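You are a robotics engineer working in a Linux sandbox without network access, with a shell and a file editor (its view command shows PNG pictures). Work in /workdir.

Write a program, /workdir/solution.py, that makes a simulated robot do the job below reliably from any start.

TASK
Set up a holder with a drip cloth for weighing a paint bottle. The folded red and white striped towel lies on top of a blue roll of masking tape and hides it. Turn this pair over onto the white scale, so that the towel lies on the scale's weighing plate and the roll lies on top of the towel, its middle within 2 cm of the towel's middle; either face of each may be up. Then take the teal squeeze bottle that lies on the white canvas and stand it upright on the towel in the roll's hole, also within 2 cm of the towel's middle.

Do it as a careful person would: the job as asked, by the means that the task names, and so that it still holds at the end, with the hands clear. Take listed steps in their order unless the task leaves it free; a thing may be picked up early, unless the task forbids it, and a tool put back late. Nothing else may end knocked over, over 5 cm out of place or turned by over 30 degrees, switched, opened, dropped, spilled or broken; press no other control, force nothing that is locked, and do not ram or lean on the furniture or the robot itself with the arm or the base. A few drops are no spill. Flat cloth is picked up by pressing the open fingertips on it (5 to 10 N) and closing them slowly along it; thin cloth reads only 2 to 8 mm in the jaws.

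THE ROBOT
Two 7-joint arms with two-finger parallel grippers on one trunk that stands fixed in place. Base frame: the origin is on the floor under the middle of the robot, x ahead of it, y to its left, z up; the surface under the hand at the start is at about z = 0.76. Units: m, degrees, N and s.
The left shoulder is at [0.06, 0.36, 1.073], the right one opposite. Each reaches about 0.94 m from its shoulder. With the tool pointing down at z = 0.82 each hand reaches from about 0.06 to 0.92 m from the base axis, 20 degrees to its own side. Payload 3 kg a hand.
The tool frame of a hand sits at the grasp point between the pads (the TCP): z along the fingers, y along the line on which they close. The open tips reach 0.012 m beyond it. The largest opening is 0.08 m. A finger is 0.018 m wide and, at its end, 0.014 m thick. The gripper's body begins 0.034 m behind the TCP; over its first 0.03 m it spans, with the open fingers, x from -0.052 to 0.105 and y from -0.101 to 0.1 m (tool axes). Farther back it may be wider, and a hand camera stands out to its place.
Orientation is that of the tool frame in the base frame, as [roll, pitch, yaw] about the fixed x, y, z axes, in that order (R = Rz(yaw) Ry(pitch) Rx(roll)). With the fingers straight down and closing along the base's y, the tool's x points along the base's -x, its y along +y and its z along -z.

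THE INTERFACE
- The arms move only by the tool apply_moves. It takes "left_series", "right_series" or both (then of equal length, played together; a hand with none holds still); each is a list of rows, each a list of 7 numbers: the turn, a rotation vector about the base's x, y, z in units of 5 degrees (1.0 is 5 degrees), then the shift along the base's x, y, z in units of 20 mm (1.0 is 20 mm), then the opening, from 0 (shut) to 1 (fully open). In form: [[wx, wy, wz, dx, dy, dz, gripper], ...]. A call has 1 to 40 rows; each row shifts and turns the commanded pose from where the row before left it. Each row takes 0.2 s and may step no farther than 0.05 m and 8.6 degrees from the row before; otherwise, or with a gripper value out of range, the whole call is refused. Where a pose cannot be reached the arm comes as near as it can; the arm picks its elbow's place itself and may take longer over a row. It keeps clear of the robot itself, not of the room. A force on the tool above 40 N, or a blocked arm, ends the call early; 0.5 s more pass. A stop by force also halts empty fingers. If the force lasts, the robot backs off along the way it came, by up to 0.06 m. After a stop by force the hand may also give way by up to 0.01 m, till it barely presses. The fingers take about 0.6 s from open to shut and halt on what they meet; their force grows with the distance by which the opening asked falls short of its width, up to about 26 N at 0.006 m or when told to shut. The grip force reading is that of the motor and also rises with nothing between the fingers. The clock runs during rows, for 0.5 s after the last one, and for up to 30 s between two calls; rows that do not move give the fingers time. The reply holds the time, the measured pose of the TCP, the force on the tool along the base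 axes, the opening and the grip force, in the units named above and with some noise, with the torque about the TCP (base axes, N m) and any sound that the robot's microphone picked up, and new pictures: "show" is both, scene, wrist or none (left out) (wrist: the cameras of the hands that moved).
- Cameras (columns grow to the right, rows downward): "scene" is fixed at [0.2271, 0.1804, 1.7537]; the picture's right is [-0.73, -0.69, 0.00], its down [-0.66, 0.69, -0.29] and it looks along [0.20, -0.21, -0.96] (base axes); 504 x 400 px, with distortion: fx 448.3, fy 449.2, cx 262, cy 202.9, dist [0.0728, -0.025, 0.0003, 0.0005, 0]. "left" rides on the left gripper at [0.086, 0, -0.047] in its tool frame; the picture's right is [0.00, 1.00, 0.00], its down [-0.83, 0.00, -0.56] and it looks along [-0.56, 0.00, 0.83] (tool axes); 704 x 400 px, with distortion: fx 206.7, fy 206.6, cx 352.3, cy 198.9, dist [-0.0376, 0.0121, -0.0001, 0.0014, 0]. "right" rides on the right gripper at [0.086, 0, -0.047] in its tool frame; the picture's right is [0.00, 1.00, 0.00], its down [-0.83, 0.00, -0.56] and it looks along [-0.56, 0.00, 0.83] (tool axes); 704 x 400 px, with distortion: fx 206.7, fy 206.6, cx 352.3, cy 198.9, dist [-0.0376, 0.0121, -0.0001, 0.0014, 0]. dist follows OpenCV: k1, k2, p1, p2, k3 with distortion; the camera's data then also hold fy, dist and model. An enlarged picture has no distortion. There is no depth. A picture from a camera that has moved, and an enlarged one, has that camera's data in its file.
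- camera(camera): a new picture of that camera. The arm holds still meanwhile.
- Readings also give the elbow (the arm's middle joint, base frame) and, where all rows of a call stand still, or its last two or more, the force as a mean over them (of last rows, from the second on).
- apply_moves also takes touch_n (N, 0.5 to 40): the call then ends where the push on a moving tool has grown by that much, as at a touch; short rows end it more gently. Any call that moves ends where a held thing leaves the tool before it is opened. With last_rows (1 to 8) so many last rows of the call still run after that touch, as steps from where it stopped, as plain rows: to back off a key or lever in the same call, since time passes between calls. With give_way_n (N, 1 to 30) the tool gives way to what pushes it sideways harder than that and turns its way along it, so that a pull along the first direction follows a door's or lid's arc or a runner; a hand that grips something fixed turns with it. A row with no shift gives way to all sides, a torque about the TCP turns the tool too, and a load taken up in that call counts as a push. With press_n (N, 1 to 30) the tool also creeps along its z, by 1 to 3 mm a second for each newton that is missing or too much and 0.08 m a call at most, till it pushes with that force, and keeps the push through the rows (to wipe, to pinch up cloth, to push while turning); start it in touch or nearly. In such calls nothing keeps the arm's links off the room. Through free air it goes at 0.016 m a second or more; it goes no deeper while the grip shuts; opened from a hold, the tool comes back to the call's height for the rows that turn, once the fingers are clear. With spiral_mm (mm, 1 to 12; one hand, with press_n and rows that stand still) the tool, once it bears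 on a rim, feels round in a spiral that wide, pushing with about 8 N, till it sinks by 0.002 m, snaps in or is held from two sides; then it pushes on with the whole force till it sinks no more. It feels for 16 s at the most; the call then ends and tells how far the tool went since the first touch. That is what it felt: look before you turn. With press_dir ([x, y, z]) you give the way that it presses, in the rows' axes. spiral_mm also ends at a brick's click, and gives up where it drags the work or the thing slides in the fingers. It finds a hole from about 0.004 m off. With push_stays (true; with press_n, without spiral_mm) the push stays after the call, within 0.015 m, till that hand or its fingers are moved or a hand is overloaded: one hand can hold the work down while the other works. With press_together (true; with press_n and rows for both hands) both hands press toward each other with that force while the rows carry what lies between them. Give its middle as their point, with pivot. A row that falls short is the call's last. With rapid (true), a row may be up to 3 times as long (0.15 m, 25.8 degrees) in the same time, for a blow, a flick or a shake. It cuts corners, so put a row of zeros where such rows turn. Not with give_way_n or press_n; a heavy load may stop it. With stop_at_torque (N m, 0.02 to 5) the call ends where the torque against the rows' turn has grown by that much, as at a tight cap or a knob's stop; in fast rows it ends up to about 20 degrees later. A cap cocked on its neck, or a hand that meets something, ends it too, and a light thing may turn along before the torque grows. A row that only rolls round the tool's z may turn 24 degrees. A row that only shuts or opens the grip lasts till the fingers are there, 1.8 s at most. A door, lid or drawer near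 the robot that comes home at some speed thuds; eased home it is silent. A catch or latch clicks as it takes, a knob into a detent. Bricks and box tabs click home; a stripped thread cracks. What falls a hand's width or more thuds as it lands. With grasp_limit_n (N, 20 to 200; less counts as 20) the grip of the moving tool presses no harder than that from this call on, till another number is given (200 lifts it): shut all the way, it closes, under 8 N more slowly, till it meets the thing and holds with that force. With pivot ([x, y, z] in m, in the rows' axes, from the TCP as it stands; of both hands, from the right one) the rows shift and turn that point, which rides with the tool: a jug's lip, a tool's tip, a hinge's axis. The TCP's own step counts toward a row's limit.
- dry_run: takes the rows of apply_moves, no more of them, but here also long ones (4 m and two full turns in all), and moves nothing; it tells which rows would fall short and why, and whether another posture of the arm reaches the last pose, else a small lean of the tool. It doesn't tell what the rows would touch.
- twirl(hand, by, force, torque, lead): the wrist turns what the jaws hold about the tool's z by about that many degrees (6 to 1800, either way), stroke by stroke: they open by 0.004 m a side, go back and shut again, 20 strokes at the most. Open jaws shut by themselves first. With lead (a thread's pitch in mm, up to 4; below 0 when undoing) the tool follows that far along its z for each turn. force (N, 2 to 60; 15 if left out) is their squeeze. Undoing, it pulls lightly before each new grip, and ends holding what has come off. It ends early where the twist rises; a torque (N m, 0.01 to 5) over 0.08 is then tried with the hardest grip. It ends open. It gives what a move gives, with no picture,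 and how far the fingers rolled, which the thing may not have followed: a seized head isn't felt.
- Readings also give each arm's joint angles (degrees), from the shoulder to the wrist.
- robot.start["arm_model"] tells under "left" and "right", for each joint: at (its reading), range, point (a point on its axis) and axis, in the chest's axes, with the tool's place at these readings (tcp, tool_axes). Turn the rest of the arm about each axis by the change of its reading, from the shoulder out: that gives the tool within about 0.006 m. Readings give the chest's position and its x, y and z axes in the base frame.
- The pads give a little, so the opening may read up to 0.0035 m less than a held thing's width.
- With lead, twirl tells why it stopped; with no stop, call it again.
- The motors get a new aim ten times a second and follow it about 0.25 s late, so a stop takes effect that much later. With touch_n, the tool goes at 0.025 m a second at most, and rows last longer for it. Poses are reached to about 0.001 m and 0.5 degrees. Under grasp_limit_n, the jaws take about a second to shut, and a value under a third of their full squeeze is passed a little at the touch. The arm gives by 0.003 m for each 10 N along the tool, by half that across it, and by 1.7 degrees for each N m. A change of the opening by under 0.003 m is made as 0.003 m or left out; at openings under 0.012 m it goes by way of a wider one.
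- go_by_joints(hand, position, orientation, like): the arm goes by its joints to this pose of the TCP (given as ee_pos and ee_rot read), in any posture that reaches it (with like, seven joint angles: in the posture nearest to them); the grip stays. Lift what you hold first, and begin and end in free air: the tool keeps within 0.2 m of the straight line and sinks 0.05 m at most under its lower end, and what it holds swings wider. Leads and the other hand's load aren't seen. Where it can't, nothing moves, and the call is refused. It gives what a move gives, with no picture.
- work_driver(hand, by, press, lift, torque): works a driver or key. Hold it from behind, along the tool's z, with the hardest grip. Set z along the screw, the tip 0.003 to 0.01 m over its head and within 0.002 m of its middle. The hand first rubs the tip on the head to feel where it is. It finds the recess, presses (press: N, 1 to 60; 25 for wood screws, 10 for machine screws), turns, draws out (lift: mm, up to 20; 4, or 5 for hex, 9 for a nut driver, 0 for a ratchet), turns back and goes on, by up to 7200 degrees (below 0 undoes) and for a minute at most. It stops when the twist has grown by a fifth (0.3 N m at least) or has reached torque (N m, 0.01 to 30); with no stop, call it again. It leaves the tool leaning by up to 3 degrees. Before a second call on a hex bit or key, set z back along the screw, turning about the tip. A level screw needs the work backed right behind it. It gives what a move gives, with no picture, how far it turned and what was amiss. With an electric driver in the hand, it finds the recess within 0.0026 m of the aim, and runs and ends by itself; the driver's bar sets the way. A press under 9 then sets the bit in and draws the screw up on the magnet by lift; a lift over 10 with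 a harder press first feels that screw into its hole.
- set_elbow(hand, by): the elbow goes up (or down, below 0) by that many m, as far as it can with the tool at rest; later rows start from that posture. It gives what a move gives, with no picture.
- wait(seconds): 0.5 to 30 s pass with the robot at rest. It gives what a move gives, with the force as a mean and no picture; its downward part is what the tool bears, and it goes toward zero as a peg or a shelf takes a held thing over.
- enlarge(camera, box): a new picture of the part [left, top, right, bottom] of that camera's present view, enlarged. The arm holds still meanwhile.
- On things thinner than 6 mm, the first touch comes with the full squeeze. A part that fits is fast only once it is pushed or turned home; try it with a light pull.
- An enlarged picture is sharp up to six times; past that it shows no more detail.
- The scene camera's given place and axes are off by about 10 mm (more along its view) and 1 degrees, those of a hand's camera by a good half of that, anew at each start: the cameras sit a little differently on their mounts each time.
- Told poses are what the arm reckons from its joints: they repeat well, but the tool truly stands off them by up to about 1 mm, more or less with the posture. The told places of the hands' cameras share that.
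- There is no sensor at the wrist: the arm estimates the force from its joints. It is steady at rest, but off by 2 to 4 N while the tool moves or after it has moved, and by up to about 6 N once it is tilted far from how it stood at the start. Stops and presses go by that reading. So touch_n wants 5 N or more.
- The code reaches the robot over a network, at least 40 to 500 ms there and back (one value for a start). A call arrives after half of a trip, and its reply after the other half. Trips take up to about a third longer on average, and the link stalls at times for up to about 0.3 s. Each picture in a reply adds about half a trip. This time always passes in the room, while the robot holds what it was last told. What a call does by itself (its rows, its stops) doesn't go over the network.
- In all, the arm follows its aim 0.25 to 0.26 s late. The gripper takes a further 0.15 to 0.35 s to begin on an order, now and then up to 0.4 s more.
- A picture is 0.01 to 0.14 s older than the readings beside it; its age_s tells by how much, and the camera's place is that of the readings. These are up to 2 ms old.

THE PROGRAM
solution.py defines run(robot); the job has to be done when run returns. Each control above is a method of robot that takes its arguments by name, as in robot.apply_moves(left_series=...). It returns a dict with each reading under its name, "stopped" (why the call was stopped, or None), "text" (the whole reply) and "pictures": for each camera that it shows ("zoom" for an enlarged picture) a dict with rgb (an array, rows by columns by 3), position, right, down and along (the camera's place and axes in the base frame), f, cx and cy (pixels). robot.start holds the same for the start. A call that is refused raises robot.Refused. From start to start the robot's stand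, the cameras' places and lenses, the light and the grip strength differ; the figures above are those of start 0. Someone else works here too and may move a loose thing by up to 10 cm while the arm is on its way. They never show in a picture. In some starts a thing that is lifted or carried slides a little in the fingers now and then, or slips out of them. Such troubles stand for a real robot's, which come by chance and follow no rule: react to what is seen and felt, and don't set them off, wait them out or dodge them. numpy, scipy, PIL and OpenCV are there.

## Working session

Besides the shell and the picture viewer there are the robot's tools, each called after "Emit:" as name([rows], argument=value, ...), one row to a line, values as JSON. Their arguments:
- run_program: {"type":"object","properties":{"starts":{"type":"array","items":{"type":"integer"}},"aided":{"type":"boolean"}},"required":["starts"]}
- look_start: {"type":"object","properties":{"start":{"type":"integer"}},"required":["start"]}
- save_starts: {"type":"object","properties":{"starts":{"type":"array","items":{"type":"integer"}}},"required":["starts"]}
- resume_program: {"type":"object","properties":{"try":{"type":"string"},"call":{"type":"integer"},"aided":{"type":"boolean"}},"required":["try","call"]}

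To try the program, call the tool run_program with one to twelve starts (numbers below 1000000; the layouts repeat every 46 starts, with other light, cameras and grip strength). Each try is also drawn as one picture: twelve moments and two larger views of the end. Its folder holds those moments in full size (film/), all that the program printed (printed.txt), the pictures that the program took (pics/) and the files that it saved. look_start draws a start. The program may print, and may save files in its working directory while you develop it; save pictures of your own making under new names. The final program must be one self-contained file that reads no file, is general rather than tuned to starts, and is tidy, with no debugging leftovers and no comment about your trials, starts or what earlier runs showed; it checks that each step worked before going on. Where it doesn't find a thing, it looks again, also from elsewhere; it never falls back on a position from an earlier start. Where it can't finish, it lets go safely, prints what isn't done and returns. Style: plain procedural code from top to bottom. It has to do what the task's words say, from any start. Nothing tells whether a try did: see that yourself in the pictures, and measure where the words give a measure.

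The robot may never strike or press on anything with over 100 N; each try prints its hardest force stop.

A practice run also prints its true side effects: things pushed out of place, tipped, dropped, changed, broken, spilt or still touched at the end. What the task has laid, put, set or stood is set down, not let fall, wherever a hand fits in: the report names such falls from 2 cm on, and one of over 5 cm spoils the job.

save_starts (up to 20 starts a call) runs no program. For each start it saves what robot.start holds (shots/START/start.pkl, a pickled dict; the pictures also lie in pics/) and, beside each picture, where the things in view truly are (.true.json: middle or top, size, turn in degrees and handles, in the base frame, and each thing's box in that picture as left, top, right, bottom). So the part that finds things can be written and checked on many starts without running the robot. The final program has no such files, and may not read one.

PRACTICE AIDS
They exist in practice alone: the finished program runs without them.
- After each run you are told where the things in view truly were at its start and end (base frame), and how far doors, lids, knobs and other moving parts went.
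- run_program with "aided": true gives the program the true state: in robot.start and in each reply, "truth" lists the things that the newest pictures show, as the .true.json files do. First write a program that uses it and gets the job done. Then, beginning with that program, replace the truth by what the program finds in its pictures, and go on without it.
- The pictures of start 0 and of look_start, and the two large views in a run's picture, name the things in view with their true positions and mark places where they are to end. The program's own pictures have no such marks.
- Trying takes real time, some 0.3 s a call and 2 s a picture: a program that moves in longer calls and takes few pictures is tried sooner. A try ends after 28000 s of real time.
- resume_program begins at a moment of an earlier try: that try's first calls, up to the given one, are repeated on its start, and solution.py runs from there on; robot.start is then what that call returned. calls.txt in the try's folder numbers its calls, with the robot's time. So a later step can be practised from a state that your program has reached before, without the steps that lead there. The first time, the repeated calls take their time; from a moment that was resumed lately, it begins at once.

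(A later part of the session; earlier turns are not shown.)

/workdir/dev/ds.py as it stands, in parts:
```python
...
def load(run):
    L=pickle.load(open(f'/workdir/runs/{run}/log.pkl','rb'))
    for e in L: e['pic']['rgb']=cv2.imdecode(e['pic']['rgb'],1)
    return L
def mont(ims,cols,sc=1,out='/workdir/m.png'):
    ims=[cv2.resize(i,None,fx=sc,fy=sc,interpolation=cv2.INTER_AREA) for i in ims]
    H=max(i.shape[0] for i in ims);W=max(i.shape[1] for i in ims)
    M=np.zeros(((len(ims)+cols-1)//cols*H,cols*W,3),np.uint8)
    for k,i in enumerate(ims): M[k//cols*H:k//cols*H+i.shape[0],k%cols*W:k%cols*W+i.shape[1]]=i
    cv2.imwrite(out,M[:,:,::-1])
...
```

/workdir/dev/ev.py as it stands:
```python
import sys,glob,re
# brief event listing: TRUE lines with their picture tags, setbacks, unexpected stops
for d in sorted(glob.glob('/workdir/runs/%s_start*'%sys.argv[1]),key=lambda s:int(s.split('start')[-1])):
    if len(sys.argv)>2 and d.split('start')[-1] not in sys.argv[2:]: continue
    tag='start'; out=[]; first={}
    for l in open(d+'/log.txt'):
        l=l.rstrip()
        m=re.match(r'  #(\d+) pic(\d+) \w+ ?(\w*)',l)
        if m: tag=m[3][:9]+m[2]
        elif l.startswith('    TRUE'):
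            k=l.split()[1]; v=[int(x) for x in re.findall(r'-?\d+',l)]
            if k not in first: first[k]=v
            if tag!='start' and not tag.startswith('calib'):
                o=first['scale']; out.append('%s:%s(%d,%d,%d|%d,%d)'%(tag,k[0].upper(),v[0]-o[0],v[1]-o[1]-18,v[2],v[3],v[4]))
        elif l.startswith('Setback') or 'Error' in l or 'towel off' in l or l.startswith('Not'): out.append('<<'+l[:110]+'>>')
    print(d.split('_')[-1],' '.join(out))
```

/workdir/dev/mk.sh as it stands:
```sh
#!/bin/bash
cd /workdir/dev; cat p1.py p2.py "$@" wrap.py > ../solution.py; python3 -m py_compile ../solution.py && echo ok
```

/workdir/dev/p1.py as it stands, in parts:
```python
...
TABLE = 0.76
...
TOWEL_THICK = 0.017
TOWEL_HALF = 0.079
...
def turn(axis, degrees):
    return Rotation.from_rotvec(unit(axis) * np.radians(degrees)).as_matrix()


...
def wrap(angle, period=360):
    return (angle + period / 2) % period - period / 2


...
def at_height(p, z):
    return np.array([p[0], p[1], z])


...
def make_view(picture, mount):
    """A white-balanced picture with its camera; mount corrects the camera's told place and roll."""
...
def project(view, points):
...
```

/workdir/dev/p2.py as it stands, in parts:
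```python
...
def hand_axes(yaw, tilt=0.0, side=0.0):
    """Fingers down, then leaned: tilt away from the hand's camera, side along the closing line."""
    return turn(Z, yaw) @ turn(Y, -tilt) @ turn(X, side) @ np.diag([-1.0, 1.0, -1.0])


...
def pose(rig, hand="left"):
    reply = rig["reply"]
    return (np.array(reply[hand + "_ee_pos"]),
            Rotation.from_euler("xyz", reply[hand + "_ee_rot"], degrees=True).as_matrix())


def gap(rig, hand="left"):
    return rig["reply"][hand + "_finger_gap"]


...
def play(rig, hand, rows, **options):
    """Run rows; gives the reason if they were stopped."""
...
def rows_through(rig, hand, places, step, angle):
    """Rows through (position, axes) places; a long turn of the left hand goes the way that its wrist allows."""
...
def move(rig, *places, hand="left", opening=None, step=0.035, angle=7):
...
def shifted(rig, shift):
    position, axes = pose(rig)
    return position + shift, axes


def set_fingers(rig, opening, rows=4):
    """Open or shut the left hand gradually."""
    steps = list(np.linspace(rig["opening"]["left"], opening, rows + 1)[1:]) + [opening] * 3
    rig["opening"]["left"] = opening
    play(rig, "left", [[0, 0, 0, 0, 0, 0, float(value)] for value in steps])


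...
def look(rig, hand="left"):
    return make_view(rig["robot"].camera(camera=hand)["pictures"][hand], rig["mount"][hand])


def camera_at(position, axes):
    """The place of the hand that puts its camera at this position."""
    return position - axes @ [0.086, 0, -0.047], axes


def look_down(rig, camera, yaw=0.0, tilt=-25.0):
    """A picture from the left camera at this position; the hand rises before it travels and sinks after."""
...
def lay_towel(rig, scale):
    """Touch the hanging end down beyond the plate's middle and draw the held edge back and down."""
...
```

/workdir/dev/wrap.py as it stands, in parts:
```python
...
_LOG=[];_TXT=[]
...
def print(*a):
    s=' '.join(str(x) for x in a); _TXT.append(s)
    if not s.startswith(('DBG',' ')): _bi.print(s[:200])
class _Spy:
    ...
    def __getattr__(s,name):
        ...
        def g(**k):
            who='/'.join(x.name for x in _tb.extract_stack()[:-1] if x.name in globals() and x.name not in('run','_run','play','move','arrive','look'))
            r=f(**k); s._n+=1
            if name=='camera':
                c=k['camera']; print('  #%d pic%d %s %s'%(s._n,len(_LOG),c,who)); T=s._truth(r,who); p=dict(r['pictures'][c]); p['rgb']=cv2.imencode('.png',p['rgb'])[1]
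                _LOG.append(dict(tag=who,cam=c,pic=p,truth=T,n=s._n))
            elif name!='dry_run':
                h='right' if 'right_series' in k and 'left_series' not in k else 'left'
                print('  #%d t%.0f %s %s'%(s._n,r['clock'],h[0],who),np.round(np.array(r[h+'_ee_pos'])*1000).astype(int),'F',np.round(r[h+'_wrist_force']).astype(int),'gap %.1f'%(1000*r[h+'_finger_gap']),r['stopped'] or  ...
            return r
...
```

```bash
cd /workdir; python3 dev/ev.py 016 12 15 22 14 17; sed -n '/scoop_towel \[/,$p' runs/016_start22/log.txt | head -24 | cut -c1-200; grep -B4 -A3 Setback runs/016_start15/log.txt | cut -c1-200; grep -B5 -m1 Setback runs/016_start12/log.txt | cut -c1-200
```

```text
start12 lay_towel7:T(2,-61,878|-89,74) inspect_s8:T(1,2,786|-89,0) set_roll11:R(-1,2,842|-89,0) inspect_s12:R(0,3,807|-89,0) <<Setback: the left arm was stopped: stopped in row 8 (left hand): the held thing left the tool; the commanded p>> inspect_s16:B(257,221,821|-77,0) <<Setback: the teal bottle is not to be seen>> <<Setback: the teal bottle is not to be seen>> <<Setback: the teal bottle is not to be seen>>
start14 lay_towel7:T(1,-65,876|-91,75) inspect_s8:T(3,-1,786|-91,0) inspect_s8:R(-15,249,772|-90,0) set_roll11:R(3,-4,843|-90,0) inspect_s12:R(3,-4,807|-90,0) stand_bot16:B(123,226,782|-89,90) stand_bot17:B(5,-6,910|-100,1) inspect_s19:B(7,-6,855|-100,0)
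start15 lay_towel7:T(0,-63,877|-92,75) inspect_s8:T(3,1,786|-92,0) set_roll11:R(0,1,842|-91,0) inspect_s12:R(0,1,807|-91,0) stand_bot16:B(118,228,782|-90,90) <<Setback: the hand did not reach its place>> inspect_s17:B(10,17,855|-101,0)
start17 lay_towel7:T(-1,-67,878|-92,73) inspect_s8:T(2,-4,786|-92,0) inspect_s8:R(-15,248,772|-90,0) set_roll11:R(-2,-7,843|-91,0) inspect_s12:R(-1,-7,807|-91,0) stand_bot16:B(117,224,782|-90,90) stand_bot17:B(0,-10,909|-100,0) inspect_s19:B(0,-9,855|-100,0)
start22 <<Setback: the left arm was stopped: stopped in row 11 (left hand): the held thing left the tool; the commanded >> inspect_s7:T(-18,305,780|-88,10) <<Setback: the left arm was stopped: stopped in row 4 (left hand): the force on the tool passed its limit at 40 >> <<Setback: the towel is not in the fingers (gap 0 mm)>> inspect_s14:T(-17,286,780|-88,5) <<Setback: the towel is not in the fingers (gap 0 mm)>> inspect_s18:T(-17,268,780|-88,1) inspect_s18:R(-14,241,772|-90,0) <<Setback: the towel is not in the fingers (gap 0 mm)>> inspect_s22:T(-16,252,780|-87,2) inspect_s22:R(-14,226,772|-91,0) <<Setback: the towel is not in the fingers (gap 0 mm)>>
  #12 t21 l scoop_towel [448 233 892] F [ 1  1 -2] gap 80.0 
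  #13 pic5 left scoop_towel
DBG via (array([ 0.0016, -0.0006, -0.0012]), 0.0023204161440108445)
  #14 t23 l scoop_towel [448 233 811] F [ 2  0 -1] gap 80.0 
  #15 pic6 left scoop_towel
  #16 t25 l scoop_towel [449 197 813] F [ 2  0 -1] gap 80.0 
  #17 t34 l scoop_towel/set_fingers [449 197 814] F [2 0 1] gap 18.3 
  #18 t37 l scoop_towel [449 168 944] F [ 1  1 -2] gap 9.0 stopped in row 11 (left hand): the held thing left the tool; the commanded pose is now the measured one
Setback: the left arm was stopped: stopped in row 11 (left hand): the held thing left the tool; the commanded pose is now the measured one
  #19 t46 l let_go/feel_down [449 169 904] F [ 2  1 -2] gap 0.0 
  #20 t54 l let_go/feel_down [449 169 864] F [ 2  0 -1] gap 0.0 
  #21 t62 l let_go/feel_down [450 169 831] F [1 0 0] gap 0.0 stopped in row 35 (left hand): the force on the tool changed by as much as was asked; the commanded pose now lies on the row's line, as far
  #22 t65 l let_go/set_fingers [449 168 833] F [1 0 5] gap 24.6 
  #23 t67 l let_go [449 199 858] F [ 1  0 -2] gap 24.8 
  #24 t69 l let_go/unwind [ 480  200 1130] F [ 1  0 -2] gap 24.8 
  #25 t71 l let_go/unwind [ 480  200 1130] F [ 0  0 -1] gap 24.8 
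  #26 t76 l inspect_scale/look_down [525 -82 999] F [ 0  0 -2] gap 80.0 
  #27 pic7 left inspect_scale/look_down
    TRUE towel [447 203 780 -88  10]
DBG scale {'middle': array([ 0.4657, -0.1022,  0.778 ]), 'yaw': -1.0, 'score': 1.5} towel (array([0.4456, 0.2044, 0.7854]), 0.014504693184531845) roll None
  #28 t80 l scoop_towel/look_closely/look_down [504 204 917] F [1 1 0] gap 80.0 
  #29 pic8 left scoop_towel/look_closely/look_down
  #30 t83 l scoop_towel [448 278 893] F [ 0  0 -1] gap 80.0 
  #31 pic9 left scoop_towel
  #58 t106 l stand_bottle/set_fingers [498 128 784] F [2 2 0] gap 43.6 
  #59 t107 l stand_bottle [498 127 819] F [ 2  2 -3] gap 43.6 
  #60 t112 l stand_bottle [498 128 926] F [-1  2  0] gap 43.6 
  #61 t115 l stand_bottle [370 -92 926] F [-1 -1 -3] gap 43.6 
Setback: the hand did not reach its place
  #62 t124 l let_go/feel_down [373 -87 888] F [-2  1  0] gap 43.6 
  #63 t130 l let_go/feel_down [374 -84 871] F [-2 -1  0] gap 43.6 stopped in row 25 (left hand): the force on the tool changed by as much as was asked; the commanded pose now lies on the row's line, a
  #64 t132 l let_go/set_fingers [374 -84 871] F [-2 -1  0] gap 68.6 
  #46 pic15 left fetch_bottle
  #47 t88 l fetch_bottle [860  93 869] F [ 0 -2  3] gap 67.8 
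  #48 t90 l fetch_bottle/set_fingers [860  93 869] F [ 0 -3  3] gap 44.0 
  #49 t91 l fetch_bottle [861  92 889] F [ 0 -2  0] gap 44.0 
  #50 t93 l fetch_bottle [701 120 889] F [2 0 2] gap 0.0 stopped in row 8 (left hand): the held thing left the tool; the commanded pose is now the measured one
Setback: the left arm was stopped: stopped in row 8 (left hand): the held thing left the tool; the commanded pose is now the measured one
```

View /workdir/runs/016_start22/film.png

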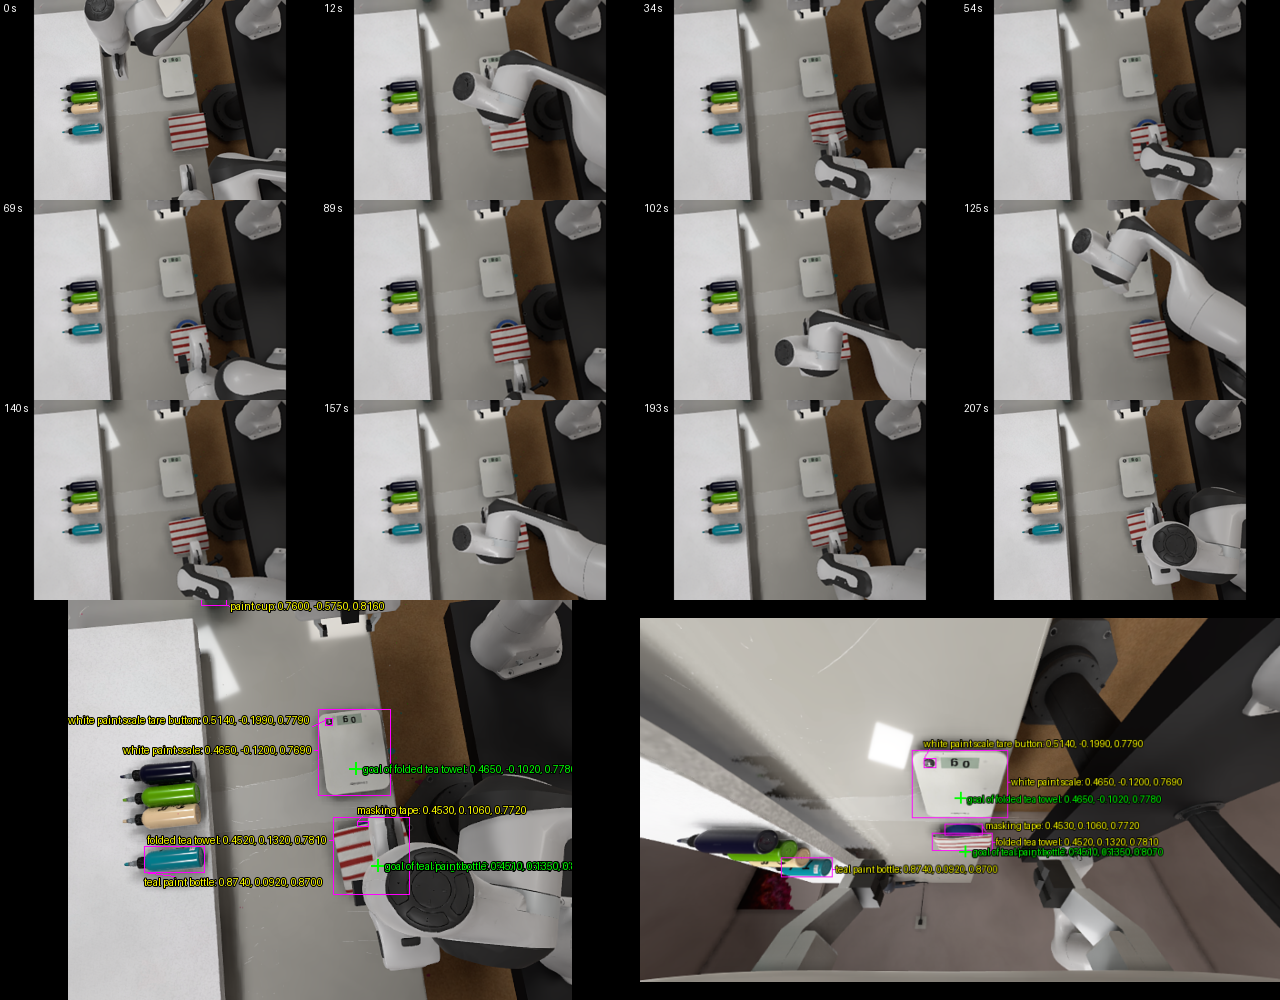

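```bash
cd /workdir/dev; sed -i "s/'gap %.1f'%(1000\*r\[h+'_finger_gap'\]),r\['stopped'\] or ''/'gap %.1f\/%.0f'%(1000*r[h+'_finger_gap'],r[h+'_grip_force']),(r['stopped'] or '')[:90],*([r[h+'_joint angles']] if who.endswith('bottle') else [])/" wrap.py
cat > x1.py <<'E'

def run(robot):
    rig = {"robot": robot, "reply": robot.start, "opening": {"left": 1.0, "right": 1.0}, "mount": {"left": np.zeros(4), "right": np.zeros(4)}}
    p,axes=pose(rig); rig["opening"]["left"]=0
    move(rig, camera_at(p+[0.0,-0.33,0.1], hand_axes(90, 45)), hand="right")
    look(rig); look(rig,'right')
    for k in range(10):
        try: move(rig, shifted(rig,np.array([0,-0.003,0.0135])), step=0.015)
        except Setback as e: print(e)
        look(rig); look(rig,'right')
    for k in range(3):
        rig['reply']=robot.wait(seconds=2); look(rig); look(rig,'right')
E
./mk.sh x1.py
```

```text
ok
```

Emit:
resume_program(try="016_start22", call=17, aided=true)

```text
start 22: the program ran to its end; ended at 68 s after 42 calls; force stops 0; side effects: tea towel is still touched; picture: runs/017_start22/film.png
truly, at the start (base frame, m): folded tea towel middle [0.45, 0.15, 0.793], turned -90.0 degrees; white paint scale pan top [0.465, -0.102, 0.778], turned 0.0 degrees; teal paint bottle middle [0.874, 0.092, 0.87], turned -91.0 degrees; dark blue paint bottle middle [0.876, -0.09, 0.87], turned -92.0 degrees; green paint bottle middle [0.873, -0.041, 0.87], turned -91.0 degrees; cream paint bottle middle [0.874, 0.003, 0.87], turned -91.0 degrees; dark blue paint bottle cap middle [0.933, -0.092, 0.87], turned -92.0 degrees; white paint scale tare button middle [0.514, -0.199, 0.779], slid to -0.0 (shut 0.0, open 0.002); green paint bottle cap middle [0.93, -0.042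, 0.87], turned -91.0 degrees; dark blue paint bottle nozzle middle [0.951, -0.093, 0.87], turned to 0.0 degrees (shut 0.0, open 180.0); green paint bottle nozzle middle [0.948, -0.042, 0.87], turned to 0.0 degrees (shut 0.0, open 180.0); cream paint bottle cap middle [0.931, 0.002, 0.87], turned -91.0 degrees; white paint scale middle [0.465, -0.12, 0.769], turned 0.0 degrees; cream paint bottle nozzle middle [0.95, 0.002, 0.87], turned to 0.0 degrees (shut 0.0, open 180.0); canvas middle [0.95, 0.0, 0.83], turned -90.0 degrees; teal paint bottle cap middle [0.931, 0.091, 0.87], turned -91.0 degrees
truly, at the end (base frame, m): folded tea towel middle [0.449, 0.155, 0.873], turned -91.0 degrees; white paint scale pan top [0.465, -0.102, 0.778], turned 0.0 degrees; masking tape middle [0.45, 0.148, 0.772], turned -90.0 degrees; teal paint bottle middle [0.874, 0.092, 0.87], turned -91.0 degrees; white paint scale middle [0.465, -0.12, 0.769], turned 0.0 degrees; white paint scale tare button middle [0.514, -0.199, 0.779], slid to -0.0 (shut 0.0, open 0.002); green paint bottle middle [0.873, -0.041, 0.87], turned -91.0 degrees; cream paint bottle middle [0.874, 0.003, 0.87], turned -91.0 degrees; dark blue paint bottle middle [0.876, -0.09, 0.87], turned -92.0 degrees
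truly, parts that move: white paint scale tare button slides from 0 (shut) to 2 (open) mm: -0 at the start, -0 to -0 on the way, -0 at the end; dark blue paint bottle nozzle turns from 0 (shut) to 180 (open) degrees: 0 at the start, 0 to 0 on the way, 0 at the end; green paint bottle nozzle turns from 0 (shut) to 180 (open) degrees: 0 at the start, 0 to 0 on the way, 0 at the end; cream paint bottle nozzle turns from 0 (shut) to 180 (open) degrees: 0 at the start, 0 to 0 on the way, 0 at the end
```

```bash
cd /workdir; grep -v pic runs/017_start22/log.txt | cut -c1-150; cd dev; cat > pv.py <<'E'
import sys; from ds import *
# pv.py run cols scale idx...
L=load(sys.argv[1]); mont([lab(L[int(i)]['pic']['rgb'],i+' '+L[int(i)]['tag'][-22:]) for i in sys.argv[4:]],int(sys.argv[2]),float(sys.argv[3]))
E
python3 pv.py 017_start22 3 0.6 0 8 14 20 26 27
```

```text
    TRUE towel [451 128 803 -90   8]
    TRUE bottle [874  92 870 -91  90]
    TRUE scale [ 465 -120  769    0    0]
  #1 t36 r  [449 -39 941] F [ 0  0 -1] gap 80.0/0 
    TRUE roll [450 147 772 -90   0]
  #4 t39 l  [448 194 826] F [ 1  0 -1] gap 16.8/44 
    TRUE towel [450 128 797 -90   1]
  #7 t41 l  [448 191 840] F [ 1  1 -2] gap 16.8/44 
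    TRUE towel [450 127 803 -90  16]
  #10 t43 l  [449 188 853] F [ 1  0 -2] gap 16.8/44 
    TRUE towel [451 127 809 -90  29]
  #13 t45 l  [449 186 866] F [ 1  0 -2] gap 16.8/44 
    TRUE towel [451 129 817 -90  41]
  #16 t47 l  [448 182 880] F [ 1  0 -1] gap 16.8/44 
    TRUE towel [450 132 823 -90  52]
  #19 t49 l  [448 179 893] F [ 2  0 -2] gap 16.8/44 
    TRUE towel [450 136 833 -90  59]
  #22 t51 l  [449 176 907] F [ 2  0 -2] gap 16.8/44 
    TRUE towel [451 140 843 -90  66]
  #25 t53 l  [449 173 920] F [ 1  1 -3] gap 16.8/44 
    TRUE towel [450 148 853 -91  74]
  #28 t54 l  [449 170 934] F [ 1  0 -2] gap 17.6/44 
    TRUE towel [450 158 859 -90  76]
  #31 t56 l  [448 167 947] F [ 2  0 -3] gap 17.6/44 
    TRUE towel [449 156 873 -91  79]
  #34 t60 l  [448 167 947] F [ 1  0 -3] gap 17.6/44 
  #37 t63 l  [448 167 947] F [ 1  0 -3] gap 17.6/44 
  #40 t67 l  [448 167 947] F [ 1  0 -3] gap 17.6/44 
```

View /workdir/m.png

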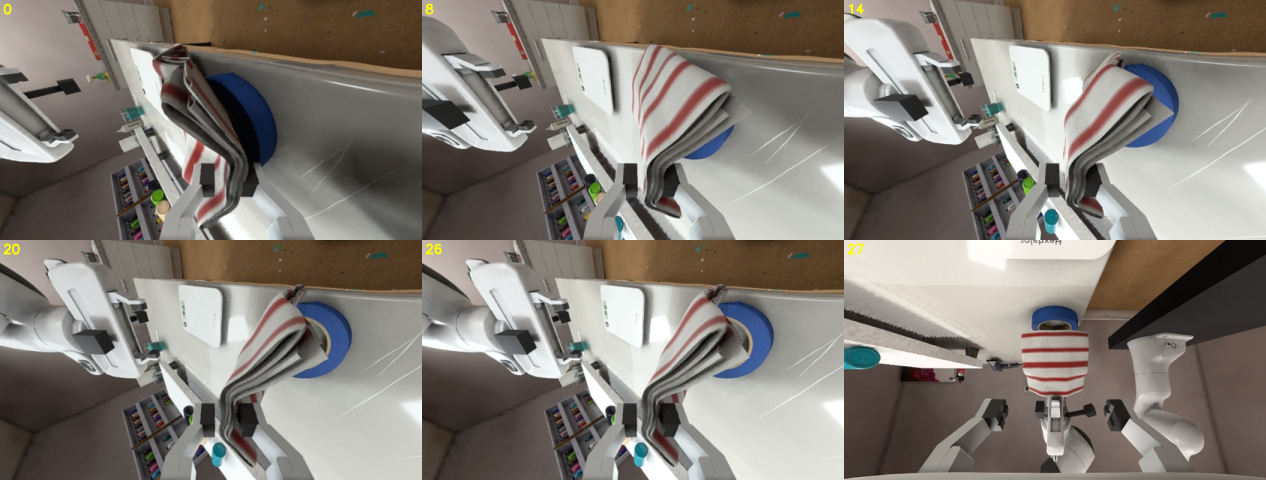

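```bash
cd /workdir/dev; cat > xb.py <<'E'

def mkrig(robot,g=1.0):
    rig={"robot": robot, "reply": robot.start, "opening": {"left": g, "right": 1.0}, "mount": {"left": np.zeros(4), "right": np.zeros(4)}}
    if 'left_ee_pos' not in robot.start: rig['reply']=robot.wait(seconds=0.5)
    return rig
def tru(rig,n='folded tea towel',cam='right'):
    t=rig['robot'].camera(camera=cam)['truth']
    if isinstance(t,dict): t=t.get('things',t)
    return {x['name']:x for x in t}.get(n)
E
cat > x2.py <<'E'

def run(robot):
    rig=mkrig(robot,0)
    global follow_scale
    follow_scale=lambda r,s:None
    lay_towel(rig,{'middle':np.array([0.58,0.15,0.76]),'yaw':0})
    move(rig, camera_at(np.array([0.25,0.15,0.93]), hand_axes(0, 30)), hand="right") if 0 else None
    move(rig, camera_at(np.array([0.58,-0.16,0.93]), hand_axes(90, 30)), hand="right")
    look_down(rig,np.array([0.58,0.15,1.0])); look(rig,'right')
    rig['reply']=robot.wait(seconds=0.5)
E
./mk.sh xb.py x2.py
```

```text
ok
```

Emit:
resume_program(try="015_start11", call=18, aided=true)

```text
start 11: the program ran to its end; ended at 53 s after 10 calls; force stops 0; side effects: none; picture: runs/018_start11/film.png
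truly, at the start (base frame, m): folded tea towel middle [0.4, 0.2, 0.793], turned -90.0 degrees; white paint scale pan top [0.415, -0.052, 0.778], turned 0.0 degrees; teal paint bottle middle [0.824, 0.142, 0.87], turned -91.0 degrees; green paint bottle middle [0.823, 0.009, 0.87], turned -91.0 degrees; dark blue paint bottle middle [0.826, -0.04, 0.87], turned -92.0 degrees; cream paint bottle middle [0.824, 0.053, 0.87], turned -91.0 degrees; white paint scale tare button middle [0.464, -0.149, 0.779], slid to -0.0 (shut 0.0, open 0.002); white paint scale middle [0.415, -0.07, 0.769], turned 0.0 degrees; green paint bottle cap middle [0.88, 0.008, 0.87], turned -91.0 degrees; dark blue paint bottle cap middle [0.883, -0.042, 0.87], turned -92.0 degrees; cream paint bottle cap middle [0.881, 0.052, 0.87], turned -91.0 degrees; cream paint bottle nozzle middle [0.9, 0.052, 0.87], turned to 0.0 degrees (shut 0.0, open 180.0); teal paint bottle cap middle [0.881, 0.141, 0.87], turned -91.0 degrees; canvas middle [0.9, 0.05, 0.83], turned -90.0 degrees; teal paint bottle nozzle middle [0.899, 0.14, 0.87], turned to 0.0 degrees (shut 0.0, open 180.0)
truly, at the end (base frame, m): folded tea towel middle [0.582, 0.15, 0.768], turned -91.0 degrees; white paint scale pan top [0.415, -0.052, 0.778], turned 0.0 degrees; masking tape middle [0.4, 0.2, 0.772], turned -90.0 degrees; teal paint bottle middle [0.824, 0.142, 0.87], turned -91.0 degrees; cream paint bottle middle [0.824, 0.053, 0.87], turned -91.0 degrees; white paint scale tare button middle [0.464, -0.149, 0.779], slid to -0.0 (shut 0.0, open 0.002); white paint scale middle [0.415, -0.07, 0.769], turned 0.0 degrees; green paint bottle middle [0.823, 0.009, 0.87], turned -91.0 degrees; dark blue paint bottle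 middle [0.826, -0.04, 0.87], turned -92.0 degrees; teal paint bottle cap middle [0.881, 0.141, 0.87], turned -91.0 degrees; cream paint bottle cap middle [0.881, 0.052, 0.87], turned -91.0 degrees; cream paint bottle nozzle middle [0.9, 0.052, 0.87], turned to 0.0 degrees (shut 0.0, open 180.0); green paint bottle cap middle [0.88, 0.008, 0.87], turned -91.0 degrees; canvas middle [0.9, 0.05, 0.83], turned -90.0 degrees; green paint bottle nozzle middle [0.898, 0.008, 0.87], turned to 0.0 degrees (shut 0.0, open 180.0); dark blue paint bottle cap middle [0.883, -0.042, 0.87], turned -92.0 degrees
truly, parts that move: white paint scale tare button slides from 0 (shut) to 2 (open) mm: -0 at the start, -0 to -0 on the way, -0 at the end; cream paint bottle nozzle turns from 0 (shut) to 180 (open) degrees: 0 at the start, 0 to 0 on the way, 0 at the end; teal paint bottle nozzle turns from 0 (shut) to 180 (open) degrees: 0 at the start, 0 to 0 on the way, 0 at the end; green paint bottle nozzle turns from 0 (shut) to 180 (open) degrees: 0 at the start, 0 to 0 on the way, 0 at the end
```

```bash
cd /workdir; cut -c1-150 runs/018_start11/log.txt; tail -2 runs/018_start11/calls.txt
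```

```text
    TRUE towel [399 192 878 -92  74]
    TRUE bottle [824 142 870 -91  90]
    TRUE scale [415 -70 769   0   0]
  #1 t34 l lay_towel [581 114 927] F [ 0 -1 -1] gap 18.0/41 
  #2 t40 l lay_towel [580 209 806] F [-1  0  1] gap 18.0/41 
  #3 t42 l lay_towel/set_fingers [580 209 806] F [-1  0  2] gap 40.0/0 
  #4 t44 l lay_towel [580 235 802] F [-1  0  1] gap 40.0/0 
  #5 t46 l lay_towel [580 265 885] F [-1  0 -1] gap 40.0/0 
  #6 t48 r  [579 -62 932] F [ 1  2 -2] gap 80.0/0 
  #7 t50 l look_down [638 150 920] F [0 2 1] gap 80.0/0 
  #8 pic0 left look_down
    TRUE towel [582 150 768 -91   0]
    TRUE roll [400 200 772 -90   0]
  #9 pic1 right 
  #10 t52 l  [638 150 921] F [0 2 1] gap 80.0/0 
27 51.1 s camera
28 52.5 s wait
```

```bash
cd /workdir/dev; cat > x3.py <<'E'

def trial(rig,name,s,w,inset,press,nrows=10,yq=0):
    t=tru(rig); c=np.array(t['centre']); yaw=wrap(t['yaw'],90)+yq; out=turn(Z,yaw)@Y
    print(' TRIAL',name,s,w,inset,press,t['centre'],t['tilt'])
    sr=np.radians(s); axes=hand_axes(yaw,0,-s)
    # inner edge of the outer finger's tip lies at edge - inset
    tip_y=w/2*np.cos(sr)-0.012*np.sin(sr)
    low=(w/2+0.014)*np.sin(sr)+0.012*np.cos(sr)
    base=TABLE+(TOWEL_THICK if inset>0 else 0)
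    g=at_height(c+(TOWEL_HALF-inset-tip_y)*out,base+low)
    move(rig,(g+0.06*Z,axes),(g+0.006*Z,axes),opening=w/0.08,step=0.02)
    op=w/0.08
    play(rig,'left',[[0,0,0,0,0,0,op]]*3,press_n=press,press_dir=[0,0,-1])
    look(rig)
    for part in np.array_split(np.linspace(op,0,nrows+1)[1:],2):
        play(rig,'left',[[0,0,0,0,0,0,float(v)] for v in part],press_n=press,press_dir=[0,0,-1]); look(rig)
    rig['opening']['left']=0
    play(rig,'left',[[0,0,0,0,0,0,0]]*3)
    p,a=pose(rig)
    play(rig,'left',rows_through(rig,'left',[(p+0.05*Z,a)],0.01,7)); look(rig,'right')
    print(' RESULT',name,'gap',gap(rig))
    play(rig,'left',rows_through(rig,'left',[(p+0.02*Z+0.02*out,a)],0.01,7))
    set_fingers(rig,1.0,rows=1); move(rig,(p+0.1*Z+0.05*out,a))
def run(robot):
    rig=mkrig(robot,1)
    trial(rig,'top-mid',0,0.08,0.04,8)
    trial(rig,'edge12',12,0.07,-0.006,8)
    trial(rig,'edge20',20,0.04,-0.006,8)
E
./mk.sh xb.py x3.py
```

```text
ok
```

Emit:
resume_program(try="018_start11", call=28, aided=true)

```text
start 11: the program ran to its end; ended at 166 s after 42 calls; force stops 1, the hardest at 40 N; side effects: none; picture: runs/019_start11/film.png
truly, at the start (base frame, m): folded tea towel middle [0.4, 0.2, 0.793], turned -90.0 degrees; white paint scale pan top [0.415, -0.052, 0.778], turned 0.0 degrees; teal paint bottle middle [0.824, 0.142, 0.87], turned -91.0 degrees; green paint bottle middle [0.823, 0.009, 0.87], turned -91.0 degrees; dark blue paint bottle middle [0.826, -0.04, 0.87], turned -92.0 degrees; cream paint bottle middle [0.824, 0.053, 0.87], turned -91.0 degrees; white paint scale tare button middle [0.464, -0.149, 0.779], slid to -0.0 (shut 0.0, open 0.002); white paint scale middle [0.415, -0.07, 0.769], turned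 0.0 degrees; green paint bottle cap middle [0.88, 0.008, 0.87], turned -91.0 degrees; dark blue paint bottle cap middle [0.883, -0.042, 0.87], turned -92.0 degrees; cream paint bottle cap middle [0.881, 0.052, 0.87], turned -91.0 degrees; cream paint bottle nozzle middle [0.9, 0.052, 0.87], turned to 0.0 degrees (shut 0.0, open 180.0); teal paint bottle cap middle [0.881, 0.141, 0.87], turned -91.0 degrees; canvas middle [0.9, 0.05, 0.83], turned -90.0 degrees; teal paint bottle nozzle middle [0.899, 0.14, 0.87], turned to 0.0 degrees (shut 0.0, open 180.0)
truly, at the end (base frame, m): folded tea towel middle [0.585, 0.15, 0.768], turned -91.0 degrees; white paint scale pan top [0.415, -0.052, 0.778], turned 0.0 degrees; masking tape middle [0.4, 0.2, 0.772], turned -90.0 degrees; teal paint bottle middle [0.824, 0.142, 0.87], turned -91.0 degrees; white paint scale tare button middle [0.464, -0.149, 0.779], slid to -0.0 (shut 0.0, open 0.002); white paint scale middle [0.415, -0.07, 0.769], turned 0.0 degrees; dark blue paint bottle middle [0.826, -0.04, 0.87], turned -92.0 degrees; green paint bottle middle [0.823, 0.009, 0.87], turned -91.0 degrees; cream paint bottle middle [0.824, 0.053, 0.87], turned -91.0 degrees; stand cup middle [0.787, 0.473, 0.786], turned -80.0 degrees; dark blue paint bottle cap middle [0.883, -0.042, 0.87], turned -92.0 degrees; green paint bottle cap middle [0.88, 0.008, 0.87], turned -91.0 degrees; teal paint bottle cap middle [0.881, 0.141, 0.87], turned -91.0 degrees; dark blue paint bottle nozzle middle [0.901, -0.043, 0.87], turned to 0.0 degrees (shut 0.0, open 180.0); cream paint bottle cap middle [0.881, 0.052, 0.87], turned -91.0 degrees; green paint bottle nozzle middle [0.898, 0.008, 0.87], turned to 0.0 degrees (shut 0.0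, open 180.0)
truly, parts that move: white paint scale tare button slides from 0 (shut) to 2 (open) mm: -0 at the start, -0 to -0 on the way, -0 at the end; cream paint bottle nozzle turns from 0 (shut) to 180 (open) degrees: 0 at the start, 0 to 0 on the way, 0 at the end; teal paint bottle nozzle turns from 0 (shut) to 180 (open) degrees: 0 at the start, 0 to 0 on the way, 0 at the end; green paint bottle nozzle turns from 0 (shut) to 180 (open) degrees: 0 at the start, 0 to 0 on the way, 0 at the end; dark blue paint bottle nozzle turns from 0 (shut) to 180 (open) degrees: 0 at the start, 0 to 0 on the way, 0 at the end
```

```bash
cd /workdir; cut -c1-170 runs/019_start11/log.txt | grep -v -E "pic|set_fingers"; cd dev; python3 pv.py 019_start11 4 0.55 1 2 3 4 6 7 8 9 11 12 13 14
```

```text
    TRUE towel [582 150 768 -91   0]
    TRUE roll [400 200 772 -90   0]
    TRUE bottle [824 142 870 -91  90]
    TRUE scale [415 -70 769   0   0]
 TRIAL top-mid 0 0.08 0.04 8 [0.582, 0.15, 0.768] 0
  #2 t56 l trial [582 149 795] F [-1  1  1] gap 80.0/0 
  #3 t57 l trial [582 149 789] F [-1  2  4] gap 80.0/0 
  #5 t59 l trial [582 149 789] F [1 3 7] gap 40.3/0 
  #7 t61 l trial [582 150 789] F [-1  1  0] gap 32.3/0 stopped in row 1 (left hand): the force on the tool passed its limit at 40 N (the readings
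  #9 t64 l trial [583 148 789] F [0 1 0] gap 0.0/31 
  #10 t66 l trial [582 149 838] F [-1  2 -3] gap 0.0/31 
 RESULT top-mid gap 0.0
  #12 t68 l trial [583 168 809] F [ 0  1 -1] gap 0.0/31 
  #14 t72 l trial [584 198 889] F [-1  0  0] gap 80.0/0 
 TRIAL edge12 12 0.07 -0.006 8 [0.582, 0.149, 0.768] 0
  #16 t74 l trial [583 202 788] F [-2  0  0] gap 70.0/0 
  #17 t75 l trial [584 202 782] F [-2 -1  6] gap 69.8/0 
  #19 t80 l trial [585 204 786] F [-1  2  8] gap 37.7/13 
    TRUE towel [582 142 771 -91   0]
  #21 t106 l trial [585 204 792] F [1 3 7] gap 25.5/42 
    TRUE towel [583 137 774 -91   0]
  #23 t108 l trial [585 204 792] F [0 3 7] gap 25.5/42 
  #24 t110 l trial [583 202 838] F [0 2 0] gap 15.0/42 
    TRUE towel [580 138 797 -91  33]
 RESULT edge12 gap 0.015
  #26 t112 l trial [586 224 811] F [0 1 2] gap 15.0/42 
  #28 t116 l trial [586 254 892] F [-1  2  1] gap 80.0/0 
    TRUE towel [583 158 768 -91   0]
 TRIAL edge20 20 0.04 -0.006 8 [0.583, 0.158, 0.768] 0
  #30 t118 l trial [585 228 789] F [ 0 -1  0] gap 40.0/0 
  #31 t120 l trial [585 228 783] F [-3  0 10] gap 39.5/0 
  #33 t131 l trial [585 228 784] F [-2  3  9] gap 25.5/25 
  #35 t157 l trial [586 227 788] F [ 0 -3 13] gap 0.0/33 
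    TRUE towel [585 150 769 -91   1]
  #37 t159 l trial [586 227 788] F [ 0 -3 12] gap 0.0/33 
  #38 t161 l trial [584 228 831] F [ 1  0 -1] gap 0.0/33 
 RESULT edge20 gap 0.0
  #40 t163 l trial [587 246 808] F [-1  1  0] gap 0.0/33 
  #42 t166 l trial [586 277 888] F [-1 -1 -1] gap 79.8/0 
```

View /workdir/m.png

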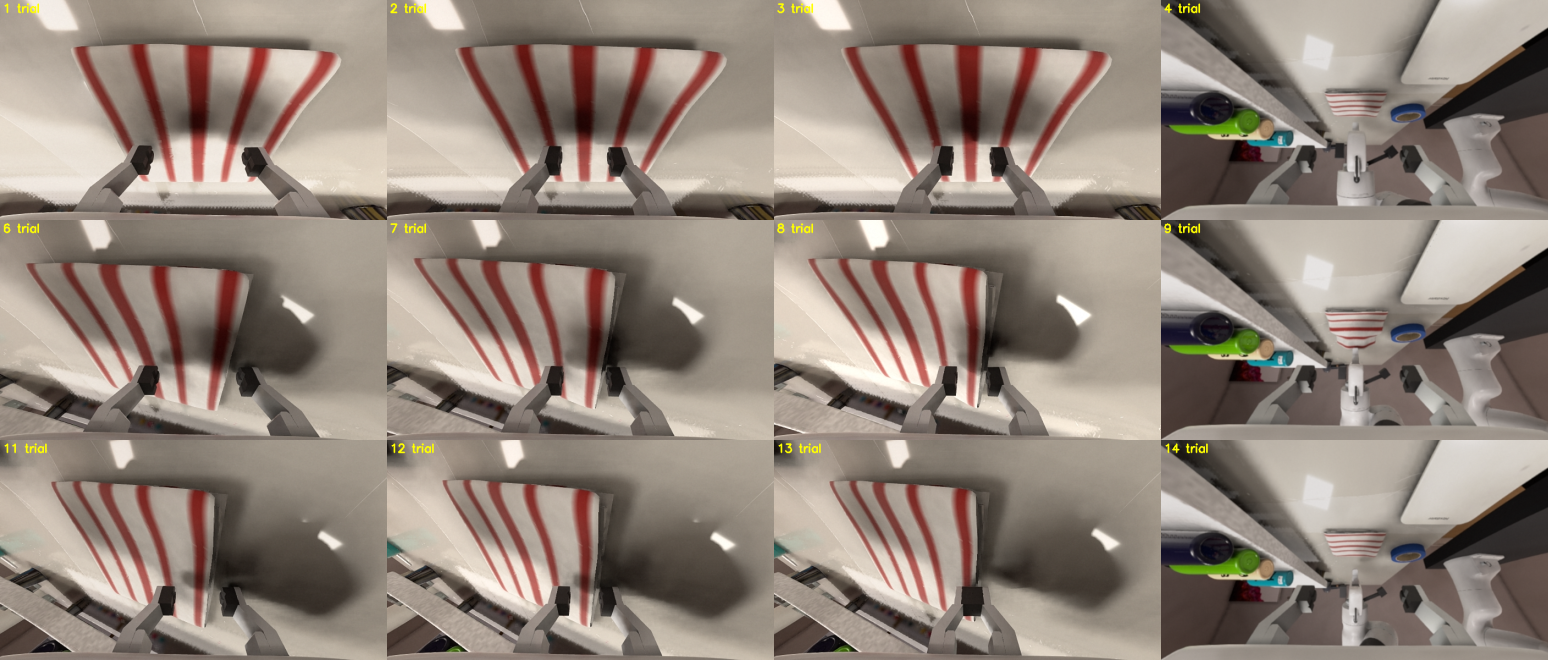

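```bash
cd /workdir/dev; cat > x3.py <<'E'

def zoom(rig,p):
    v=make_view(rig['robot']._r.camera(camera='right')['pictures']['right'],np.zeros(4)); u,w=project(v,np.array(p))
    r=rig['robot']._r.enlarge(camera='right',box=[int(u-75),int(w-40),int(u+75),int(w+40)])
    pic=dict(r['pictures']['zoom']); pic['rgb']=cv2.imencode('.png',cv2.resize(np.ascontiguousarray(pic['rgb'][::-1,::-1]),(450,240)))[1]
    _LOG.append(dict(tag='%.0f'%(gap(rig)*1000),cam='z',pic=pic))
def trial(rig,name,s,w,inset,press,nrows=9,yq=-90,fix=0.0):
    t=tru(rig); c=np.array(t['centre']); yaw=wrap(t['yaw'],90)+yq; out=turn(Z,yaw)@Y
    print(' TRIAL',name,s,w,inset,press,t['centre'],t['tilt'])
    sr=np.radians(s); axes=hand_axes(yaw,0,-s)
    tip_y=w/2*np.cos(sr)-0.012*np.sin(sr)
    low=max((w/2+0.014)*np.sin(sr)+0.012*np.cos(sr), TOWEL_THICK-w/2*np.sin(sr)+0.012*np.cos(sr))
    g=at_height(c+(0.082-inset-tip_y)*out,TABLE+low); Q=g+0.01*Z-0.08*Y
    move(rig,(g+0.06*Z,axes),(g+0.004*Z,axes),opening=w/0.08,step=0.02)
    op=w/0.08
    play(rig,'left',[[0,0,0,0,0,0,op]]*3,press_n=press,press_dir=[0,0,-1])
    d=-out*fix*w/2/nrows/0.02
    for part in np.array_split(np.linspace(op,0.1,nrows+1)[1:],3):
        play(rig,'left',[[0,0,0,*map(float,d),float(v)] for v in part],press_n=press,press_dir=[0,0,-1]); zoom(rig,Q)
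    rig['opening']['left']=0
    play(rig,'left',[[0,0,0,0,0,0,0]]*2)
    p,a=pose(rig)
    play(rig,'left',rows_through(rig,'left',[(p+0.035*Z,hand_axes(yaw,0,-30))],0.01,7)); zoom(rig,Q+0.02*Z); tru(rig)
    print(' RESULT',name,'gap',gap(rig))
    play(rig,'left',rows_through(rig,'left',[(p+0.02*Z+0.01*out,a)],0.01,7))
    set_fingers(rig,1.0,rows=1); move(rig,(p+0.1*Z+0.03*out,a))
def run(robot):
    rig=mkrig(robot,1)
    move(rig, camera_at(np.array([0.6,-0.17,0.86]), hand_axes(90, 48)), hand="right")
    trial(rig,'a',10,0.08,-0.004,10)
    trial(rig,'b',10,0.08,-0.004,10,fix=1)
    trial(rig,'c',3,0.08,-0.004,10)
    trial(rig,'d',13,0.06,-0.004,10,fix=1)
E
./mk.sh xb.py x3.py
```

```text
ok
```

Emit:
resume_program(try="018_start11", call=28, aided=true)

```text
start 11: the program ran to its end; ended at 142 s after 81 calls; force stops 3, the hardest at 40 N; side effects: tape on the floor; picture: runs/020_start11/film.png
truly, at the start (base frame, m): folded tea towel middle [0.4, 0.2, 0.793], turned -90.0 degrees; white paint scale pan top [0.415, -0.052, 0.778], turned 0.0 degrees; teal paint bottle middle [0.824, 0.142, 0.87], turned -91.0 degrees; green paint bottle middle [0.823, 0.009, 0.87], turned -91.0 degrees; dark blue paint bottle middle [0.826, -0.04, 0.87], turned -92.0 degrees; cream paint bottle middle [0.824, 0.053, 0.87], turned -91.0 degrees; white paint scale tare button middle [0.464, -0.149, 0.779], slid to -0.0 (shut 0.0, open 0.002); white paint scale middle [0.415, -0.07, 0.769], turned 0.0 degrees; green paint bottle cap middle [0.88, 0.008, 0.87], turned -91.0 degrees; dark blue paint bottle cap middle [0.883, -0.042, 0.87], turned -92.0 degrees; cream paint bottle cap middle [0.881, 0.052, 0.87], turned -91.0 degrees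; cream paint bottle nozzle middle [0.9, 0.052, 0.87], turned to 0.0 degrees (shut 0.0, open 180.0); teal paint bottle cap middle [0.881, 0.141, 0.87], turned -91.0 degrees; canvas middle [0.9, 0.05, 0.83], turned -90.0 degrees; teal paint bottle nozzle middle [0.899, 0.14, 0.87], turned to 0.0 degrees (shut 0.0, open 180.0)
truly, at the end (base frame, m): folded tea towel middle [0.422, 0.16, 0.768], turned -95.0 degrees; white paint scale pan top [0.415, -0.052, 0.778], turned 0.0 degrees; masking tape middle [0.233, 0.21, 0.012], turned -99.0 degrees; teal paint bottle middle [0.834, 0.142, 0.87], turned -92.0 degrees; white paint scale tare button middle [0.464, -0.149, 0.779], slid to -0.0 (shut 0.0, open 0.002); white paint scale middle [0.415, -0.07, 0.769], turned 0.0 degrees; dark blue paint bottle middle [0.833, -0.04, 0.87], turned -93.0 degrees; green paint bottle middle [0.831, 0.009, 0.87], turned -92.0 degrees; cream paint bottle middle [0.833, 0.053, 0.87], turned -92.0 degrees; dark blue paint bottle cap middle [0.89, -0.043, 0.87], turned -93.0 degrees; green paint bottle cap middle [0.888, 0.007, 0.87], turned -92.0 degrees; dark blue paint bottle nozzle middle [0.908, -0.044, 0.87], turned to 0.0 degrees (shut 0.0, open 180.0); green paint bottle nozzle middle [0.906, 0.006, 0.87], turned to 0.0 degrees (shut 0.0, open 180.0); cream paint bottle cap middle [0.89, 0.051, 0.87], turned -92.0 degrees; cream paint bottle nozzle middle [0.909, 0.051, 0.87], turned to 0.0 degrees (shut 0.0, open 180.0); canvas middle [0.909, 0.049, 0.83], turned -91.0 degrees
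truly, parts that move: white paint scale tare button slides from 0 (shut) to 2 (open) mm: -0 at the start, -0 to -0 on the way, -0 at the end; cream paint bottle nozzle turns from 0 (shut) to 180 (open) degrees: 0 at the start, 0 to 0 on the way, 0 at the end; teal paint bottle nozzle turns from 0 (shut) to 180 (open) degrees: 0 at the start, 0 to 0 on the way, 0 at the end; green paint bottle nozzle turns from 0 (shut) to 180 (open) degrees: 0 at the start, 0 to 0 on the way, 0 at the end; dark blue paint bottle nozzle turns from 0 (shut) to 180 (open) degrees: 0 at the start, 0 to 0 on the way, 0 at the end
```

```bash
cd /workdir; cut -c1-170 runs/020_start11/log.txt | grep -E "TRIAL|RESULT|towel|stopped|Error"; cd dev; cat > pz.py <<'E'
import sys; from ds import *
L=[e for e in load(sys.argv[1]) if e['cam']=='z']; mont([lab(e['pic']['rgb'],e['tag']) for e in L],int(sys.argv[2]),float(sys.argv[3]))
E
python3 pz.py 020_start11 4 0.8
```

```text
    TRUE towel [582 150 768 -91   0]
 TRIAL a 10 0.08 -0.004 10 [0.582, 0.15, 0.768] 0
  #6 t70 l trial [634 149 789] F [-1  2  4] gap 33.5/8 stopped in row 3 (left hand): the force on the tool passed its limit at 40 N (the readings
    TRUE towel [555 151 768 -91   0]
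 RESULT a gap 0.0
 TRIAL b 10 0.08 -0.004 10 [0.555, 0.151, 0.768] 0
  #18 t90 l trial [584 149 790] F [0 0 4] gap 33.3/4 stopped in row 3 (left hand): the force on the tool passed its limit at 40 N (the readings
    TRUE towel [491 155 768 -95   0]
 RESULT b gap 0.0
 TRIAL c 3 0.08 -0.004 10 [0.491, 0.155, 0.768] 0
    TRUE towel [464 157 768 -96   0]
 RESULT c gap 0.0
 TRIAL d 13 0.06 -0.004 10 [0.464, 0.157, 0.768] 0
  #41 t128 l trial [522 151 783] F [0 1 0] gap 49.8/0 stopped in row 3 (left hand): the force on the tool passed its limit at 40 N (the readings
    TRUE towel [422 160 768 -95   0]
 RESULT d gap 0.0
```

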